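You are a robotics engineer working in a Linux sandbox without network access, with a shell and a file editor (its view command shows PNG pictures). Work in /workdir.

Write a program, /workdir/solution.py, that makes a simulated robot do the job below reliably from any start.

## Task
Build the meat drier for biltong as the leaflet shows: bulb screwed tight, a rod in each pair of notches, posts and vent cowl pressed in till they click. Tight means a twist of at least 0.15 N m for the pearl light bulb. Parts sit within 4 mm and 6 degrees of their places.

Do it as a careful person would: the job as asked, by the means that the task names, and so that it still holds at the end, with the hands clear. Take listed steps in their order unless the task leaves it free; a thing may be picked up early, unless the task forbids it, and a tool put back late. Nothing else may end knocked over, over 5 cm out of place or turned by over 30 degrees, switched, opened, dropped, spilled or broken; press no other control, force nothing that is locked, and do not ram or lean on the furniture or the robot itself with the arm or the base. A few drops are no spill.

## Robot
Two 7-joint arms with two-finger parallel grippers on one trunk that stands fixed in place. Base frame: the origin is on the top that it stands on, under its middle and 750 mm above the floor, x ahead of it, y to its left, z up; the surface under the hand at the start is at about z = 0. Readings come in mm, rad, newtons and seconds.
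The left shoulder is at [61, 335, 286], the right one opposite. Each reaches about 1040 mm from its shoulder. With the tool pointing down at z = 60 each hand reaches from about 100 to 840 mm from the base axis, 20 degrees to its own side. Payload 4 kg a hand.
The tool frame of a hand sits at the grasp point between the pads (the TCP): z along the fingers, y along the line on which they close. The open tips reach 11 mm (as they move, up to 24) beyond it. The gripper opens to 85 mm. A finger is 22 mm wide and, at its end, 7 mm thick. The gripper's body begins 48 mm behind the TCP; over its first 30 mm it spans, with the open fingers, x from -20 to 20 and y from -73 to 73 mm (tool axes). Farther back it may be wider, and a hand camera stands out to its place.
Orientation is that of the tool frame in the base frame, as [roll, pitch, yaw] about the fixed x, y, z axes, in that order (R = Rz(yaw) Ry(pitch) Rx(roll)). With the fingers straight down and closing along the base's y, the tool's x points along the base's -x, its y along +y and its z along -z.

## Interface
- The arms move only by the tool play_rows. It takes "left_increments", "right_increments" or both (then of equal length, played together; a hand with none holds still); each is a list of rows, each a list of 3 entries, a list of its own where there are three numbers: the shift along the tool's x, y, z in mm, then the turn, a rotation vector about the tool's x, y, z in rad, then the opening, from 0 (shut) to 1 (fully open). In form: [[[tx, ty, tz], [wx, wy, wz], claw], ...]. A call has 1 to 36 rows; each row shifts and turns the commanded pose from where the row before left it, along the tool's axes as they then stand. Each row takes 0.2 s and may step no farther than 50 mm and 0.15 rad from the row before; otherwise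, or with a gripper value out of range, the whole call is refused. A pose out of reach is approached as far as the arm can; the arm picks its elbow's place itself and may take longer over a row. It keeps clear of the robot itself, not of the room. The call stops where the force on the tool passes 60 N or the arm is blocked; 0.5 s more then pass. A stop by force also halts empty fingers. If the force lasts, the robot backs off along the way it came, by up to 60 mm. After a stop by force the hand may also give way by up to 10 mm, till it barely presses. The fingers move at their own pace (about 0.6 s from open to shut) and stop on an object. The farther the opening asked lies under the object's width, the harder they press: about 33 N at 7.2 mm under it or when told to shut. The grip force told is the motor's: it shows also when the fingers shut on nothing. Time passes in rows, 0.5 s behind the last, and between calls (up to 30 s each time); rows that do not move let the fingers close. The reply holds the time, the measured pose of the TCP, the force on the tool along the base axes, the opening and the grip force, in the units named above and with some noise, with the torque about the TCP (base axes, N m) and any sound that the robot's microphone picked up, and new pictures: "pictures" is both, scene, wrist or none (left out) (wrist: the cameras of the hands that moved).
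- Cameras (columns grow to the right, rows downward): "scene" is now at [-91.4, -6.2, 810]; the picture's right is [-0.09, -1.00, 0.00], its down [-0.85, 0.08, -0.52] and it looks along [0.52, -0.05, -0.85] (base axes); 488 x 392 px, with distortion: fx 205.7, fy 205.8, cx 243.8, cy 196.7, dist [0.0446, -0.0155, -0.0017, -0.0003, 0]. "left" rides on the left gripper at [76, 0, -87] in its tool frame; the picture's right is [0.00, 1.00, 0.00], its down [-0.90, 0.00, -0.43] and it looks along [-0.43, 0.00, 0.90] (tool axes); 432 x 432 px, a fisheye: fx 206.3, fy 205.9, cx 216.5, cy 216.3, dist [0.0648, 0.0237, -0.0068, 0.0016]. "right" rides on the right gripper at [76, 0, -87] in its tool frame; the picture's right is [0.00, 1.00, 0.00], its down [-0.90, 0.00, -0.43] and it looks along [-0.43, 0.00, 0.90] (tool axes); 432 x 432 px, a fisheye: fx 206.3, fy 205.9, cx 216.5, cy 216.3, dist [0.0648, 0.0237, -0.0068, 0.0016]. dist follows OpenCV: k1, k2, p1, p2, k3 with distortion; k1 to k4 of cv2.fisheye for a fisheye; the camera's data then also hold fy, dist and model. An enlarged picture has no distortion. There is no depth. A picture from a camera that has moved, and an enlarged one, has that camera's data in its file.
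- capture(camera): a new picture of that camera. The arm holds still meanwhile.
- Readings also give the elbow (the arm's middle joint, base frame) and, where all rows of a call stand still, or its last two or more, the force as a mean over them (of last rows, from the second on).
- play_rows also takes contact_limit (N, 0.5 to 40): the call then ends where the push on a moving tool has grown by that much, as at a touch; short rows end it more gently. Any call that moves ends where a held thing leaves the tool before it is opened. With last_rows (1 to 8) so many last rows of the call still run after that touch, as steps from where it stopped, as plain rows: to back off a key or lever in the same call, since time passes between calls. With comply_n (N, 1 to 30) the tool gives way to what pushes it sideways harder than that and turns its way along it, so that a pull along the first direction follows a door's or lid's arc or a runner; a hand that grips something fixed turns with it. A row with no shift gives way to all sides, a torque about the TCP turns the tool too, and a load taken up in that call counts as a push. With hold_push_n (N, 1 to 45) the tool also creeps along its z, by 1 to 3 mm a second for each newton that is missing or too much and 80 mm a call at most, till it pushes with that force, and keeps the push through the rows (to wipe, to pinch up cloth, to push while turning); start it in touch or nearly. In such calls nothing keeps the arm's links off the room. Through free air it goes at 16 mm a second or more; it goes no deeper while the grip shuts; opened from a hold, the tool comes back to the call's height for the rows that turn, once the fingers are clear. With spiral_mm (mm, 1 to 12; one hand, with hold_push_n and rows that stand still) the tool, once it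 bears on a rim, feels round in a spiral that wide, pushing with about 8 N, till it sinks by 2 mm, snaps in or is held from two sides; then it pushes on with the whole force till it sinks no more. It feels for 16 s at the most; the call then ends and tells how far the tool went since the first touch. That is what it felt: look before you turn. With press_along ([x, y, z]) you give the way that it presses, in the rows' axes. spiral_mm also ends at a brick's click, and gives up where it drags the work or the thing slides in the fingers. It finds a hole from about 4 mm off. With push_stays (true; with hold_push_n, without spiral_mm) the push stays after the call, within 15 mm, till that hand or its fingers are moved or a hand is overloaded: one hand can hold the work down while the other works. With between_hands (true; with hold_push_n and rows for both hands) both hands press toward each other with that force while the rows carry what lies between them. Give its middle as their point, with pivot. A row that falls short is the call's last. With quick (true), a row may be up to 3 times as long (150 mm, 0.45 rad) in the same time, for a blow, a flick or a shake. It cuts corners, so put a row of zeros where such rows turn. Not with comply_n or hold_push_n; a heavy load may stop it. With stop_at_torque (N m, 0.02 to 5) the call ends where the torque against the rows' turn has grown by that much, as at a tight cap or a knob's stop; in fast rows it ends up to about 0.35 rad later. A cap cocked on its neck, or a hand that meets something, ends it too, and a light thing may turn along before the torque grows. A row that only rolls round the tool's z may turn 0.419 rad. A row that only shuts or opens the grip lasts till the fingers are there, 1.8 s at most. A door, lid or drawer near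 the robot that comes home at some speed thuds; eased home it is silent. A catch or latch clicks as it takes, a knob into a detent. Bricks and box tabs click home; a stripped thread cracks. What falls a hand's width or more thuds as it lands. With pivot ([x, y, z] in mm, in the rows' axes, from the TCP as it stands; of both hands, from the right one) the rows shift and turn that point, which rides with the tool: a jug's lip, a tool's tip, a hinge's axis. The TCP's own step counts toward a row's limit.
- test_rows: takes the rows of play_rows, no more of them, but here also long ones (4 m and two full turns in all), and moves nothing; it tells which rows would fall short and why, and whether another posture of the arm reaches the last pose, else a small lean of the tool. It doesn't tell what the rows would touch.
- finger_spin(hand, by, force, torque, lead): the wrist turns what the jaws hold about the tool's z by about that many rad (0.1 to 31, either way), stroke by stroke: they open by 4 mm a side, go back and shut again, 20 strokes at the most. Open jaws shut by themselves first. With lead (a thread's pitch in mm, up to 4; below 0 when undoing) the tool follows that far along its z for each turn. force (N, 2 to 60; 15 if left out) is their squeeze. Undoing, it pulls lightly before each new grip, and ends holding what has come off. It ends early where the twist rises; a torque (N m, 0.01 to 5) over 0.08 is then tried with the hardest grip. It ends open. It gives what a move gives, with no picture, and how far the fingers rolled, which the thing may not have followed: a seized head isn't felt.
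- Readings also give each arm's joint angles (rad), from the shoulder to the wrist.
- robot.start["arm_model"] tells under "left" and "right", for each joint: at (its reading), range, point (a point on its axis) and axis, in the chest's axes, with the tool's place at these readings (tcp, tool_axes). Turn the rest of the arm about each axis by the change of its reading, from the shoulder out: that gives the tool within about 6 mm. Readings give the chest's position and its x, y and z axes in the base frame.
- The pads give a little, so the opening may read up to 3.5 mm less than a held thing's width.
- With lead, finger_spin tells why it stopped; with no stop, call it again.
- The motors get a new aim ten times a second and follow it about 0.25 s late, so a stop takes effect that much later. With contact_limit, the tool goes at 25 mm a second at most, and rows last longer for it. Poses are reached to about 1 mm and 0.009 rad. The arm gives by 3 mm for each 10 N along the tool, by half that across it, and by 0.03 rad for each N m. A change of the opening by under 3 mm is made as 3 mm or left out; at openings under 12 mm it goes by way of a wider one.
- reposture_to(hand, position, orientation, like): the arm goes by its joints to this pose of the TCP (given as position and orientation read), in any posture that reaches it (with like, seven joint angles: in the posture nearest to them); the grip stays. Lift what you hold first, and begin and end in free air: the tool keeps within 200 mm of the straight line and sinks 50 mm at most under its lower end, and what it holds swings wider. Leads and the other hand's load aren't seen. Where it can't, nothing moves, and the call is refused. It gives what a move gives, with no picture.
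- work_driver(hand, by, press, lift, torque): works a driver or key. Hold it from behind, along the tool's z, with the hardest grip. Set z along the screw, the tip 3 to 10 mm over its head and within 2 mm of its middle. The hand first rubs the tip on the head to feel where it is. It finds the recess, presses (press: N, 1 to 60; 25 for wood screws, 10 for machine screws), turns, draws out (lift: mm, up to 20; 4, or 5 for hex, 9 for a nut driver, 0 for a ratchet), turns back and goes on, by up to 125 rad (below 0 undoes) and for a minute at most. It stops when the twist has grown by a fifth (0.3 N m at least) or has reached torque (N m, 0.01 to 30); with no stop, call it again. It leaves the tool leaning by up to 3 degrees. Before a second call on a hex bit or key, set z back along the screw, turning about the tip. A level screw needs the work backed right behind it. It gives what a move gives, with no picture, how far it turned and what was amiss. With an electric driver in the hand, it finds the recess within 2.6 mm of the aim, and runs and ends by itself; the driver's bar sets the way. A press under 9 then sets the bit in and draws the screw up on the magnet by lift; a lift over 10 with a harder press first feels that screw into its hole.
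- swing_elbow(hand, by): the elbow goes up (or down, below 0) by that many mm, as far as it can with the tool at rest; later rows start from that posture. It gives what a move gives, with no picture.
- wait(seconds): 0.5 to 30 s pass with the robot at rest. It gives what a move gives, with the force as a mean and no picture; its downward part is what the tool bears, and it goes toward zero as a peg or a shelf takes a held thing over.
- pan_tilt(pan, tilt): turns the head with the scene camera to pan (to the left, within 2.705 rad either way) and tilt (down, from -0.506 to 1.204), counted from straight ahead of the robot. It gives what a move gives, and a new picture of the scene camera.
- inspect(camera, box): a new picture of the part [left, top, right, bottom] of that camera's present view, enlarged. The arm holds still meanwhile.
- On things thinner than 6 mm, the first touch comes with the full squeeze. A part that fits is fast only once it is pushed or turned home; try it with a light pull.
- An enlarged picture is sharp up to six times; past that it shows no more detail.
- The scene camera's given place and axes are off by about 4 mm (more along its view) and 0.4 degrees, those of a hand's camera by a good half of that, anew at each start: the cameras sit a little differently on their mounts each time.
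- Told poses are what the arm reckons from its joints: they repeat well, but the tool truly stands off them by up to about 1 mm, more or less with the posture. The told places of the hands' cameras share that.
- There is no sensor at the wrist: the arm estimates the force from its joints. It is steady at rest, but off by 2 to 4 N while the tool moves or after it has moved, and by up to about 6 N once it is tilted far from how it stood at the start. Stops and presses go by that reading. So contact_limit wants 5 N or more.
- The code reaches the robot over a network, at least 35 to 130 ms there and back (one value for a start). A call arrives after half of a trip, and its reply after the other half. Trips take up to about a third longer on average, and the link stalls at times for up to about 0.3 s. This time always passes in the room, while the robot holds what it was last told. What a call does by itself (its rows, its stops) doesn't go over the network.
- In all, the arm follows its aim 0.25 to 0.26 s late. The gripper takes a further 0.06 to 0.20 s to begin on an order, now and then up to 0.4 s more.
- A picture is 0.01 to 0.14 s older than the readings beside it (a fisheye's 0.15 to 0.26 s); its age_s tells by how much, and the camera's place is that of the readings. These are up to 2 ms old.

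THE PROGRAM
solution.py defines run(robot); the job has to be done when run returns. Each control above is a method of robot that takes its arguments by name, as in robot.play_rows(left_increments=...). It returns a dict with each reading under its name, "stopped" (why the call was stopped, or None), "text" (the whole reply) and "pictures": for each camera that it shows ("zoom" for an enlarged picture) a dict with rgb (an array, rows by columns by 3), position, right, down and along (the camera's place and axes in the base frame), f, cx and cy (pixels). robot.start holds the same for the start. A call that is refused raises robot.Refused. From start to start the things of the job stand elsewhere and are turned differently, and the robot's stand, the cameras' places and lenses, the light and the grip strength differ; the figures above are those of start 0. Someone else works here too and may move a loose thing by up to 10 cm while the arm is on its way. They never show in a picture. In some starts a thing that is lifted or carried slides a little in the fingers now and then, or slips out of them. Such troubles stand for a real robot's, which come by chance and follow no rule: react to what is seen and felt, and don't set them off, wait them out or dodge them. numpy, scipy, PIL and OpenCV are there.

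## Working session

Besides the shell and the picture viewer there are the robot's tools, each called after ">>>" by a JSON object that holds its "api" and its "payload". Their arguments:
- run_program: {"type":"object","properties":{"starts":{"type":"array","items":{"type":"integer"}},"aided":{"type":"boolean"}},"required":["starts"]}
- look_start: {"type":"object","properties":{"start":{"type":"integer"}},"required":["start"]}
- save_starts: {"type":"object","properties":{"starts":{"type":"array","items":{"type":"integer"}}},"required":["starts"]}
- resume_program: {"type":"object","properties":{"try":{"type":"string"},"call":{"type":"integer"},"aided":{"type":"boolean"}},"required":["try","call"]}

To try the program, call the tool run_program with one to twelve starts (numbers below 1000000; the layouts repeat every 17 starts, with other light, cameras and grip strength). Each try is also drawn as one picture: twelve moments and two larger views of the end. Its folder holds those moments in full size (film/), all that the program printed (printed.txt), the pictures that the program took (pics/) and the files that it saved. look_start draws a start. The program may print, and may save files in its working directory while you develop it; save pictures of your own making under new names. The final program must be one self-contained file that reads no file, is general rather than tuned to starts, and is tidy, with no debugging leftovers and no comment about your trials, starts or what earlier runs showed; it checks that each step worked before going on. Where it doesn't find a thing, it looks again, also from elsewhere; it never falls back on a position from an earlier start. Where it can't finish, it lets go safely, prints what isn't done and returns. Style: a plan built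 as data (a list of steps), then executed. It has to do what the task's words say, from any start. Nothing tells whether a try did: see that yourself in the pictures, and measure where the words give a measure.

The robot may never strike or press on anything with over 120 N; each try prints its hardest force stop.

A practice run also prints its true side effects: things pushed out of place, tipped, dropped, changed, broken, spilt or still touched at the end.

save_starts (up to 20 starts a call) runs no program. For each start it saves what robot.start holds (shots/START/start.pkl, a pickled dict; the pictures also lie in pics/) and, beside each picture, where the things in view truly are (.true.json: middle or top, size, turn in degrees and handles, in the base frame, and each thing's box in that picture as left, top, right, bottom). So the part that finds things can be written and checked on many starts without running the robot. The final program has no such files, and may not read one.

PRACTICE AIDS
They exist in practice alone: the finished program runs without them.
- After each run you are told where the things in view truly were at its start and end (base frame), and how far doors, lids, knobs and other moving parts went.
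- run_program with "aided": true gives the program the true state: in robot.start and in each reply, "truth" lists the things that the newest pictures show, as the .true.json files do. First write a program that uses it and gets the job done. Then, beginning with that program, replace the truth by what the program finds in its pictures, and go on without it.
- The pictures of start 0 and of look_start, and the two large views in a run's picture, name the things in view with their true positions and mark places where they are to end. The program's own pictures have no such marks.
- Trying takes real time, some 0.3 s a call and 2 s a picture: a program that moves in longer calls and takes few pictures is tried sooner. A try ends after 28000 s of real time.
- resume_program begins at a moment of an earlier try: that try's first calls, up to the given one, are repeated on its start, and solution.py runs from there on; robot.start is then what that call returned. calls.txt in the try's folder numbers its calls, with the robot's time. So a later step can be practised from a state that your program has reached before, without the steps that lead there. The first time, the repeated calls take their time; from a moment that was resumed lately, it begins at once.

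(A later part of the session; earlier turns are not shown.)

```bash
cd /workdir && cat src/g_builder.py src/h_plan.py
```

```text
# ---------------------------------------------------------------- handling the parts

@dataclass
class Step:
    """One part to build in. Poses are in the base's frame."""
    words: str
    kind: Kind
    seat: np.ndarray            # where the part ends
    entry: float                # how far above its seat it is lined up
    inside: float               # the height above its seat below which it can only be on its way in
    guide: Shape                # what it is lined up by
    fasten: str = None          # the Builder's method that makes it fast
    outside: np.ndarray = None  # for a panel, the side of the frame on which it is raised


# How far to one side a part is tried, one time after another, where it does not go in.
DITHER = 1.3 * np.array([0 * X, 0 * X, X, -X, Y, -Y])


class Builder(Seeker):
    """Picks the parts up and builds them in."""

    def way_in(self, kind, hold):
        """How far back from a grasp the finger tips are clear of the part."""
        body = apply(inverse(hold), kind.body)
        return finger_tip(kind.gap) + 12 - body[abs(body[:, 0]) < 25, 2].min()

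    def grasp_costs(self, part, pose, holds, relief, lift=0):
        """What it costs to hold a part at a pose, for each of some grasps and each turn that leaves it the same."""
        kind = part.kind
        costs, yaws = np.full((2, len(holds), len(kind.alike)), np.inf)
        for row, hold in enumerate(holds):
            back = shift(0, 0, -self.way_in(kind, hold))
            for column, same in enumerate(kind.alike):
                tool = pose @ same @ hold
                cost = 0
                for hand, opening in ((tool, kind.gap), (tool, kind.width), (tool @ back, kind.gap),
                                      (moved(tool, Z * lift), kind.width)):
                    cost = cost if cost == np.inf else max(cost, self.room(relief, hand, opening))
                if cost < np.inf:
                    yaws[row, column], lean = self.arm.split(tool)
                    costs[row, column] = cost + lean @ lean / 1600 + 4 * abs(tool[2, 1])
        rank = np.sqrt(np.arange(len(holds)) / len(holds))
        return costs + rank[:, None], np.where(costs < np.inf, yaws, 0)

    def choose(self, taking, setting):
        """The cheapest grasp with the turns at which the part is taken and set, given the costs of both."""
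        (first, first_yaws), (last, last_yaws) = taking, setting
        now = self.arm.split(self.arm.aim)[0]
        total = ((first + abs(first_yaws - now) / 900)[:, :, None] + last[:, None]
                 + abs(first_yaws[:, :, None] - last_yaws[:, None]) / 200)
        return total.min(), *np.unravel_index(total.argmin(), total.shape)

    def pick(self, part, hold):
        kind = part.kind
        back = shift(0, 0, -self.way_in(kind, hold))
        self.travel(part.pose @ hold @ back)
        self.move(opening=kind.gap, rest=2)
        tilt = 0 if kind is BULB_KIND and part.pose[2, 2] > .999 else min(3, 60 / kind.shape.radius)
        twist = 0 if kind.round and part.pose[2, 2] > .9 else tilt
        pose, match = self.fit(part, [self.take(self.in_view(part))], (2, 2, .3, tilt, tilt, twist))
        if match > kind.sure * .7:
            part.pose = pose
        elif not part.hidden:
            part.hidden = True
            raise Trouble(f'the {kind.name} does not show where it was')
        part.hidden, tool = False, part.pose @ hold
        self.place_tool(tool @ back, Z * -back[2, 3])
        if self.move(self.arm.aim @ inverse(back), step=6, contact_limit=10):
            self.move(self.arm.aim @ back)
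            raise Trouble(f'the fingers met something on their way to the {kind.name}')
        self.move(opening=max(kind.width - 8, 0), rest=1)
        if abs(self.arm.width - kind.width) > min(3.5, kind.width / 2):
            self.move(opening=kind.gap, rest=1)
            self.move(self.arm.aim @ back)
            raise Trouble(f'the fingers did not close on the {kind.name}')
        off = inverse(self.arm.pose) @ tool
        self.held, self.grip_width, self.source = part, self.arm.width, part.pose
        self.grip = moved(turn(Y * turn_of(off)[1]), off[:3, 3] * (1, 0, 1)) @ inverse(hold)
        self.first_grip, part.pose = self.grip, self.arm.pose @ self.grip

    def in_view(self, part, margin=8):
        """The corners of a box round a part."""
        return apply(part.pose, corners(part.kind.body.min(0) - margin, part.kind.body.max(0) + margin))

    def place_tool(self, goal, point):
        """Goes to a pose, and makes up for the arm's coarse steps so that a point in the tool frame is right."""
        if self.move(goal, step=20, rest=1, contact_limit=20):
            raise Trouble('something is in the way')
        for _ in range(3):
            miss = apply(goal, point) - apply(self.arm.pose, point)
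            if abs(miss[:2]).max() < .55:
                break
            self.move(moved(self.arm.aim, miss * (1, 1, 0)), rest=1)

    def between_pads(self, pose):
        """Whether the held part would touch both pads if it were at a pose."""
        x, y, z = apply(inverse(self.arm.pose) @ pose, self.held.kind.body).T
        y = y[(abs(x) < 12) & (z > -15) & (z < finger_tip(self.arm.width) - 3)]
        return len(y) > 0 and max(abs(y.max() - self.arm.width / 2), abs(y.min() + self.arm.width / 2)) < 2.5

    def pane_depth(self):
        """How far behind the TCP a held pane's edge is, by how wide its tint shows in front of the grey pads."""
        rays = apply(self.arm.pose, lattice(spread(29, 42, .25), np.arange(-6, 6, .04), [-33]))
        picture = self.take(rays)
        red, green, _ = picture.at(cv2.GaussianBlur(picture.rgb, (0, 0), 1), picture.project(rays)).T + 10
        tint = np.median(np.log(green / red).reshape(-1, 300), axis=0)
        band = np.flatnonzero(tint > np.percentile(tint, 35) + .035)
        return 84 - 54 * 3 / (np.ptp(band) * .04) if len(band) > 25 else np.inf

    def likelier(self, pictures, fit, other):
        """Of two fits of the held part, the first, unless the other is clearly better and between the pads."""
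        shape, (pose, match), (rival, better) = self.held.kind.shape, fit, other
        needed = max(1.15 * evidence(shape, pose, pictures) + 30, 20)
        clear = better > match + .12 or better > match - .08 and evidence(shape, rival, pictures) > needed
        return other if clear and self.between_pads(rival) else fit

    def swings(self, pictures, telling):
        """Fits of the held part from those ways of sliding and swinging between the pads that some pictures favour."""
        part, kind, pivot = self.held, self.held.kind, self.arm.pose @ shift(0, 0, 8)
        reach = min(abs(apply(self.first_grip, kind.body)[:, 0]).max(), 66)
        poses, scores = [], []
        for pitch in spread(-44, 44, 2):
            axes = pivot @ turn(Y * pitch)
            pose = axes @ shift(0, 0, -8) @ self.first_grip
            shifts = lattice(spread(-reach, reach, 3), [0], spread(-12, 57, 3)) @ axes[:3, :3].T
            rates = rate(kind.shape, pose, telling, 1.2, shifts=shifts, count=120)
            poses.append(moved(pose, shifts[rates.argmax()]))
            scores.append(rates.max())
        peaks = ndimage.maximum_filter(scores, 3) == scores
        guesses = [poses[index] for index in np.argsort(scores)[::-1] if peaks[index]][:5]
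        return [self.fit(part, pictures, (2, .4, 2, .2, 1, .2), guess, frame(part.middle, pivot[:3, :3]))
                for guess in guesses]

    def second_view(self):
        """A picture of the held part before another background: the hand moves a little, and comes back."""
        aim, tool = self.arm.aim, self.arm.pose
        self.move(moved(aim, 12 * Z + 7 * aim[:3, 0]), rest=1)
        picture, back = self.take(self.in_view(self.held, 25), 'scene'), tool @ inverse(self.arm.pose)
        picture.told, picture.arm_boxes = back @ picture.told, [(back @ pose, half) for pose, half in picture.arm_boxes]
        self.move(aim, rest=1)
        return picture

    def or_swung(self, fit, pictures, telling):
        """A fit of the held part, or a quite different one if the telling pictures and then a second view show it."""
        part, ways = self.held, self.arm.pose[:3, (0, 2)].T
        for lead in (100, 200):
            fits = self.swings(pictures, telling)
            own, *others = (evidence(part.kind.shape, pose, telling, ways) * self.between_pads(pose)
                            for pose, _ in [fit] + fits)
            if max(others) < 1.15 * max(own, 0) + lead:
                return fit
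            if lead == 100:
                view = self.second_view()
                pictures, telling = pictures + [view], telling + [view]
        return fits[np.argmax(others)]

    def look_at_grip(self, pictures=(), doubt=1):
        """How the held part now sits in the fingers, as the cameras show it."""
        part, tool, shape = self.held, self.arm.pose, self.held.kind.shape
        flat, first = part.kind in (END_KIND, PANE_KIND), part.pose
        side_view = self.take(self.in_view(part, 25), 'scene')
        pictures = [*pictures, self.take(self.in_view(part)), side_view]
        if part.kind is PANE_KIND:
            pictures.append(self.close_up(apply(part.pose, part.kind.body), 11))
            drop = -apply(self.grip, Z * PANEL_HEIGHT)[2] - self.pane_depth()
            if drop > 8 and angle(first[:3, 2], -tool[:3, 2]) < 6:
                first = moved(first, tool[:3, 2] * min(drop, 35))
        pivot, tilt, roll = tool @ shift(0, 0, 8), min(15, 30000 / shape.radius ** 2) * doubt, .2
        if part.kind is BULB_KIND:
            tilt, roll = (3, .5) if doubt == 1 and self.source[2, 2] > .999 else (tilt, 2)
        near, wide = (.7 * doubt, .4, doubt, roll, tilt / 5, roll), (2, .4, 8, roll, min(tilt, 20), roll)
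        unmoved = self.fit(part, pictures, near, first, pivot)
        fit = self.likelier(pictures, unmoved, self.fit(part, pictures, wide, moved(first, -Z * 8), pivot))
        level = moved(fit[0], tool[:3, 2] * ((part.pose - fit[0])[:3, 3] @ tool[:3, 2]))
        axis = level[:3, 2] if level[2, 2] > .9 else Z
        dropped = max((moved(level, -axis * by) for by in spread(0, 51, .75)),
                      key=lambda guess: evidence(shape, guess, pictures))
        fit = self.likelier(pictures, fit, self.fit(part, pictures, near, dropped, pivot))
        if flat or part.kind is POST_KIND:
            fit = self.or_swung(fit, pictures, [side_view] if flat else pictures)
        elif doubt > 2 or fit[1] < part.kind.sure:
            best = max([fit, *self.swings(pictures, pictures)], key=lambda f: f[1] * self.between_pads(f[0]))
            fit = best if best[1] > unmoved[1] + .09 else fit
        pose, match = fit
        return inverse(tool) @ (pose if match > part.kind.sure / 2 and self.between_pads(pose) else first)

    def take_up(self, grip):
        self.grip, self.held.pose = grip, self.arm.pose @ grip

    def has_slid(self, doubt=1):
        """Looks at the held part; if it has slid in the fingers, takes up how it now sits."""
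        grip, body = self.look_at_grip((), doubt), self.held.kind.body
        slid = np.linalg.norm(apply(grip, body) - apply(self.grip, body), axis=1).max() > 6
        if slid:
            self.take_up(grip)
        return slid

    def is_over(self, pose):
        return np.linalg.norm(offset(self.held.kind, self.held.pose, pose)[0][:2]) < 8

    def height_over(self, pose):
        return offset(self.held.kind, self.held.pose, pose)[0][2]

    def wants_new_grip(self):
        """Whether the held part has slid down over where it came from, back into it or almost out of the grip."""
        overlap = self.way_in(self.held.kind, inverse(self.grip)) - 12
        return (self.is_over(self.source) and self.grip[2, 3] > self.first_grip[2, 3] + 10
                and (self.height_over(self.source) < 4 or overlap < 25))

    def carry(self, goal):
        """Takes the held part to a pose, low and slowly, and looks at it on the way.

        After a touch it backs off, and goes on higher unless the part is seen to hang lower."""
        part, relief, clearance = self.held, self.relief(), 13
        for _ in range(8):
            load = apply(self.grip, part.kind.body[::3])
            cloud = np.vstack([hand_points(round(part.kind.width)), load])
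            legs = route(self.arm, relief, self.board.pose, cloud, goal @ inverse(self.grip), clearance, True)
            way = stretches(self.arm, relief, load, legs)
            while way:
                if self.move(*way.pop(0), rest=1, contact_limit=10):
                    self.move(moved(self.arm.behind, Z * 8), step=10, rest=1, contact_limit=15)
                    clearance += 0 if self.has_slid(3) else 14
                    break
                if way and self.has_slid():
                    break
            else:
                return
            if self.wants_new_grip():
                raise Trouble(f'the {part.kind.name} has slid in the fingers')
        raise Trouble(f'the {part.kind.name} does not get through')

    def bring(self, step, seat):
        """Takes the held part to above its seat. A panel goes up outside the frame, leaning towards it."""
        part, above = self.held, moved(seat, Z * step.entry)
        if self.is_over(seat):
            self.move(moved(self.arm.aim, Z * (above[2, 3] - part.pose[2, 3])), step=15)
        elif step.outside is None:
            self.carry(above)
        else:
            outside = self.base.pose[:3, :3] @ step.outside
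            self.carry(moved(seat, 35 * outside + 10 * Z))
            self.has_slid()
            leaning = frame(seat[:3, 3] + 35 * outside, (turn(np.cross(outside, Z) * 5) @ seat)[:3, :3])
            for height in (10, step.entry + 5):
                self.move(moved(leaning, Z * height) @ inverse(self.grip), step=25, rest=1)
            if self.has_slid():
                self.move(moved(leaning, Z * height) @ inverse(self.grip), step=25)
            self.move(above @ inverse(self.grip), step=25, rest=1)

    def locate_base(self, guide, pictures, guess=None):
        """Refines the base's pose by a shape in its frame, and with it those of the parts that are built in."""
        old, shifts = self.base.pose, lattice(spread(-8, 8, 1), spread(-8, 8, 1), [0])
        guess = old if guess is None else guess
        guess = moved(guess, Z * (BASE_LEVEL - guess[2, 3]))
        self.shade(pictures, self.base)
        scores = rate(guide, guess, pictures, .7, shifts=shifts, count=200) - .008 * np.linalg.norm(shifts, axis=1)
        guess = moved(guess, shifts[scores.argmax()])
        pose, match = self.fit(self.base, pictures, (1, 1, .5, 0, 0, .8), guess, shape=guide)
        if match > .3:
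            self.base.pose = pose
            for thing in self.things:
                if thing.seat is not None:
                    thing.pose = pose @ inverse(old) @ thing.pose
        return match > .3

    def base_has_moved(self):
< truncated 100 characters >en moved."""
        old = self.base.pose
        pictures = [self.take(apply(old, oblong(*np.add(BASE_HALF, 110), 0)), 'scene')]
        self.shade(pictures, self.base)
        places = apply(old, lattice(spread(-110, 110, 4), spread(-110, 110, 4), [0]))
        attitudes = [upright((0, 0, 0), heading(old) + yaw) for yaw in spread(-48, 48, 4)]
        there = self.fit(self.base, pictures, (2, 2, 0, 0, 0, 1))[1]
        for guess in scan(BASE, pictures, places, attitudes, 2, 30):
            pose, match = self.fit(self.base, pictures, (3, 3, 0, 0, 0, 2), guess)
            if match > max(there + .15, BASE_KIND.sure):
                return self.locate_base(BASE, pictures, pose)
        return False

    def line_up(self, step, same, attempt):
        """Holds the part right above its seat, as the cameras show both."""
        part = self.held
        heights = apply(step.seat @ same, part.kind.body)[:, 2]
        lowest = part.kind.body[heights < heights.min() + 6]
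        pictures = [self.close_up(apply(part.pose, lowest), 16)]
        if step.guide:
            pictures.append(self.take(apply(self.base.pose, step.guide.marks[:, 0])))
            if not self.locate_base(step.guide, pictures) and step.guide is BASE and self.base_has_moved():
                raise Trouble('the base has been moved')
        self.take_up(self.look_at_grip(pictures, min(1 + attempt, 3)))
        above = self.base.pose @ moved(step.seat @ same, Z * step.entry + DITHER[attempt])
        self.place_tool(above @ inverse(self.grip), apply(self.grip, lowest.mean(0)))

    def height(self, step):
        """How far the held part is above its seat."""
        return self.height_over(self.base.pose @ step.seat)

    def insert(self, step, same):
        """Lowers the held part into its seat until it touches, and lines it up anew where it touches too soon."""
        for attempt in range(len(DITHER)):
            self.line_up(step, same, attempt)
            self.arm.said = ''
            for end, pace, limit in ((step.entry - 25, 3, 7), (15, 8, 15), (-12, 3, 9)):
                way = self.height(step) - max(end, -12)
                if way > 0 and self.move(moved(self.arm.aim, -Z * way), step=pace, contact_limit=limit):
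                    break
            if self.height(step) < step.inside or step.fasten == 'press' and self.clicked:
                if not step.fasten and self.height(step) > 2:
                    self.move(rest=4, hold_push_n=10, press_along=(-self.arm.pose[2, :3]).tolist())
                return
            self.move(moved(self.arm.aim, Z * (step.entry - self.height(step))), step=10, rest=1)
        raise Trouble(f'the {step.kind.name} does not go in')

    @property
    def clicked(self):
        return 'snap' in self.arm.said or 'click' in self.arm.said

    def press(self, step):
        self.move(rest=9, hold_push_n=25)
        return self.clicked

    def push_home(self, part):
        """Presses on a part's top with the shut fingers; returns whether it has clicked."""
        top = apply(part.pose, Z * part.kind.body[:, 2].max())
        relief, now = self.relief(part), self.arm.split(self.arm.aim)[0]
        above = min((hand_pose(top + Z * (finger_tip(0) + 12), now + yaw) for yaw in [0] + both_ways(45, 180)),
                    key=lambda pose: self.room(relief, moved(pose, -Z * 20), 0))
        self.move(opening=0, rest=1)
        self.travel(above)
        if self.move(moved(above, -Z * 20), step=3, contact_limit=7):
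            self.move(rest=9, hold_push_n=35)
        self.move(above, step=15)
        return self.clicked

    def screw(self, step):
        """Winds the wrist back with open fingers, so that it has room, and turns the part till it is tight."""
        part, self.held, place = self.held, None, self.arm.aim[:3, 3]
        self.move(opening=part.kind.gap, rest=1)
        self.move(hand_pose(place, self.arm.bearing(place) - 100), rest=2)
        for _ in range(3):
            self.arm.call('finger_spin', by=20, force=15, torque=.25, lead=3.6)
            if self.arm.reply['stopped'] or 'torque asked for' in self.arm.reply['text']:
                break
        self.held, part.pose = part, self.arm.pose @ self.grip
        return 'torque asked for' in self.arm.reply['text']

    def release(self):
        part, self.held = self.held, None
        self.move(opening=part.kind.gap, rest=1)
        self.move(self.arm.aim @ shift(0, 0, -self.way_in(part.kind, inverse(self.grip))), step=20)

    def lower(self, most):
        """Lowers the held part until it touches."""
        self.move(moved(self.arm.aim, -Z * most), step=4, contact_limit=7)

    def set_down(self, goal):
        """Puts the held part down at a pose, and lines it up anew where it touches too soon."""
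        if not self.is_over(goal):
            self.carry(moved(goal, Z * 30))
            self.take_up(self.look_at_grip())
        goal = nearest_alike(self.held.kind, goal, self.held.pose)
        for side in DITHER:
            height = self.height_over(goal)
            self.place_tool(moved(goal, Z * height + side) @ inverse(self.grip), self.grip[:3, 3])
            self.lower(height + 15)
            if self.height_over(goal) < 7:
                return self.release()
            self.move(moved(self.arm.aim, Z * 6), rest=1)
            self.take_up(self.look_at_grip((), 2))
        raise Trouble(f'the {self.held.kind.name} does not come to rest')

    def way_aside(self, thing, onward=None):
        """The cheapest way to a roomy spot on the board, and on from there: its cost, the grasp, and both poses."""
        kind, relief, ways = thing.kind, self.relief(thing), [(np.inf, None, None, None)]
        taking = self.grasp_costs(thing, thing.pose, kind.grasps, relief, 25)
        lying = shift(*-thing.middle[:2], -apply(thing.pose, kind.body)[:, 2].min()) @ thing.pose
        spots = relief.clearings(self.board.pose, thing.middle) if taking[0].min() < np.inf else []
        for spot, attitude in itertools.product(spots, turns(6)):
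            goal = shift(*spot) @ attitude @ lying
            if relief.gap(apply(goal, kind.body), 9) > -2:
                there = self.grasp_costs(thing, goal, kind.grasps, relief, 25)
                cost, index, first, last = self.choose(taking, there)
                cost += np.linalg.norm(spot - thing.middle) / 200 + (self.choose(there, onward)[0] if onward else 0)
                ways.append((cost, kind.grasps[index], thing.pose @ kind.alike[first], goal @ kind.alike[last]))
        return min(ways, key=lambda way: way[0])

    def put_aside(self, thing, hold, start, goal):
        thing.pose = start
        self.pick(thing, hold)
        self.set_down(goal)

    def nudge(self, part):
        """Pushes a part a little way towards free room with the shut fingers."""
        relief, body = self.relief(part), apply(part.pose, part.kind.body)
        foot, top = body[:, 2].min(), body[:, 2].max()
        crest = body[body[:, 2] > top - 2].mean(0)
        ways = circle(1, 0, 16)
        for way in ways[np.argsort(-relief.spaces(crest + 35 * ways, foot))[:5]]:
            rear = min((body - crest)[abs((body - crest) @ np.cross(Z, way)) < 12] @ way) - 14
            for depth, lean, yaw in itertools.product((.7, .35), (0, 20, 40), range(0, 360, 90)):
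                tip = crest + rear * way - Z * depth * (top - foot)
                start = hand_pose(tip, np.degrees(np.arctan2(way[1], way[0])) + yaw, np.cross(Z, way) * lean)
                start, back = start @ shift(0, 0, -finger_tip(0)), shift(0, 0, -60)
                end = moved(start, 45 * way)
                if max(self.room(relief, pose, 0) for pose in (start @ back, start, end, end @ back)) < np.inf:
                    self.move(opening=0, rest=1)
                    self.travel(start @ back)
                    self.move(start, end, step=4, contact_limit=7)
                    return self.move(self.arm.aim @ back, step=15)
        raise Trouble(f'the hand has no room at the {part.kind.name}')

    def make_room(self, part, setting):
        """Moves a part that can't be taken to its seat from where it lies, or else a loose part next to it."""
        loose = [t for t in self.things if t.seat is None and t.kind in FREE_STANDING - {part.kind}
                 and np.linalg.norm(apply(t.pose, t.kind.body) - part.middle, axis=1).min() < 120]

        def gain(*without):
            taking = self.grasp_costs(part, part.pose, part.kind.grasps, self.relief(part, *without), 25)
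            return min(self.choose(taking, setting)[0], taking[0].min() + 15)

        costs = {part: self.way_aside(part, setting)[0]}
        for thing in loose:
            after = min(gain(thing), gain(*loose) + 10)
            costs[thing] = after + self.way_aside(thing)[0] if after < gain() else np.inf
        thing = min(costs, key=costs.get)
        if costs[thing] == np.inf:
            return self.nudge(part)
        if thing is not part and not self.confirm(thing):
            return self.seek(thing)
        cost, *way = self.way_aside(thing, setting if thing is part else None)
        if cost < np.inf:
            self.put_aside(thing, *way)

    def handle(self, step, part, resting):
        """Takes a part from where it is to its seat and makes it fast if the grasp allows; returns whether it is."""
        kind, seat, relief = part.kind, self.base.pose @ step.seat, self.relief(part)
        holds = kind.grasps[:1] if resting else kind.grasps
        setting = self.grasp_costs(part, seat, holds, relief, step.entry)
        cost, index, first, last = self.choose(self.grasp_costs(part, part.pose, holds, relief, 25), setting)
        if cost == np.inf:
            return self.make_room(part, setting)
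        part.pose = part.pose @ kind.alike[first]
        self.pick(part, holds[index])
        if not resting:
            self.bring(step, seat @ kind.alike[last])
            self.insert(step, kind.alike[last])
        fast = step.fasten and angle(self.arm.pose[:3, 2], -Z) < 4 and getattr(self, step.fasten)(step)
        self.take_up(inverse(self.arm.pose) @ moved(part.pose, Z * max(-self.height(step), 0)))
        self.release()
        return fast

    def standing(self, step, part):
        """How far above its end place a part stands in its seat, by the last pictures; infinite if it isn't in it."""
        miss, tilt = offset(part.kind, part.pose, self.base.pose @ step.seat)
        if np.linalg.norm(miss) > 40 or tilt > 20:
            return np.inf
        free = quality(part.kind.shape, part.pose, self.pictures)
        if step.guide:
            self.locate_base(step.guide, self.pictures)
        seat = nearest_alike(part.kind, self.base.pose @ step.seat, part.pose)
        fits = [self.fit(part, self.pictures, (1.5, 1.5, 1, .4, .4, .4), moved(seat, Z * rise))
                for rise in (0, max(offset(part.kind, part.pose, seat)[0][2], 6))]
        pose, match = fits[int(fits[1][1] * .9 > fits[0][1])]
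        miss, _ = offset(part.kind, pose, seat)
        if match < .8 * free or np.linalg.norm(miss[:2]) > 3.5:
            return np.inf
        part.pose = pose
        return miss[2]

    def build(self, step):
        """Does one step, over again where it goes wrong, until the part is seen in its seat."""
        part = next(thing for thing in self.things if thing.kind is step.kind and thing.seat is None)
        fast, self.arm.said = False, ''
        for attempt in range(9):
            try:
                if not self.confirm(part, attempt > 0):
                    self.base_has_moved()
                    self.seek(part)
                height = self.standing(step, part)
                if (fast or not step.fasten) and height < 3:
                    part.seat = step.seat
                    return
                fast, resting = False, step.fasten and height < step.inside
                if resting and step.fasten == 'press':
                    fast = self.push_home(part)
                else:
                    fast = self.handle(step, part, resting)
            except Trouble as trouble:
                print(f'{step.words}: {trouble}')
                self.recover()
        raise Lost(f'the {part.kind.name} could not be built in')

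    def landing(self):
        """Where to put the held part down: right below it if it can stand there, else where it came from."""
        part = self.held
        below = upright((*part.pose[:2, 3], BOARD_THICK), heading(part.pose))
        bare = abs(self.relief().height(apply(below, part.kind.body), 5) - BOARD_THICK).max() < 1
        return below if bare and part.kind in FREE_STANDING and part.pose[2, 2] > .98 else self.source

    def recover(self):
        """Puts what is held down in a safe place, or else where it is, and draws the hand back."""
        for _ in range(2):
            with suppress(Trouble):
                if self.held:
                    self.has_slid(2)
                    return self.set_down(self.landing())
        with suppress(Trouble):
            if self.held:
                self.lower(self.hovering(self.held.kind, self.held.pose) + 15)
                return self.release()
        self.move(self.arm.aim @ shift(0, 0, -60), step=10, contact_limit=15)

    def clear_off(self):
        """Leaves the hand empty and well above everything."""
        if self.held:
            self.recover()
        self.move(moved(self.arm.aim, Z * max(400 - self.arm.aim[2, 3], 0)), step=20, contact_limit=15)
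# ---------------------------------------------------------------- the plan

PLAN = [
    Step('screw in the bulb', BULB_KIND, shift(0, 0, 55.5), 25, 14, BASE, 'screw'),
    Step('set the guard over the bulb', GUARD_KIND, shift(), 84, 8, BASE),
    *(Step(f'press in post {number}', POST_KIND, shift(x, y, -HOLE_DEPTH), HOLE_DEPTH + 6, 11, BASE, 'press')
      for number, (x, y) in enumerate(HOLES, 1)),
    *(Step(f'slide in end panel {number}', END_KIND, upright(90 * side, 90), 207, 15, FRAME, outside=side)
      for number, side in enumerate((X, -X), 1)),
    *(Step(f'slide in clear pane {number}', PANE_KIND, frame(60 * side), 207, 30, FRAME, outside=side)
      for number, side in enumerate((Y, -Y), 1)),
    *(Step(f'lay rod {number} in its notches', ROD_KIND, shift(0, y) @ tipped(90, PANEL_HEIGHT - NOTCH_DEPTH + 4),
           30, 15, FRAME) for number, y in enumerate(NOTCHES, 1)),
    Step('set the lid on the posts', LID_KIND, shift(0, 0, LID_LEVEL), 15, 6, None),
    Step('press in the vent cowl', COWL_KIND, shift(0, 0, LID_LEVEL + 23), 16, 8, TOP, 'press'),
]


def run(robot):
    builder, steps = Builder(robot), list(PLAN)
    try:
        builder.get_ready()
        builder.find_all()
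        while steps:
            builder.build(steps[0])
            print(f'Done: {steps.pop(0).words}')
    except Exception as problem:
        print(f'Stopped, because {problem}. Not done: {"; ".join(step.words for step in steps)}')
    with suppress(Trouble, robot.Refused):
        builder.clear_off()
```

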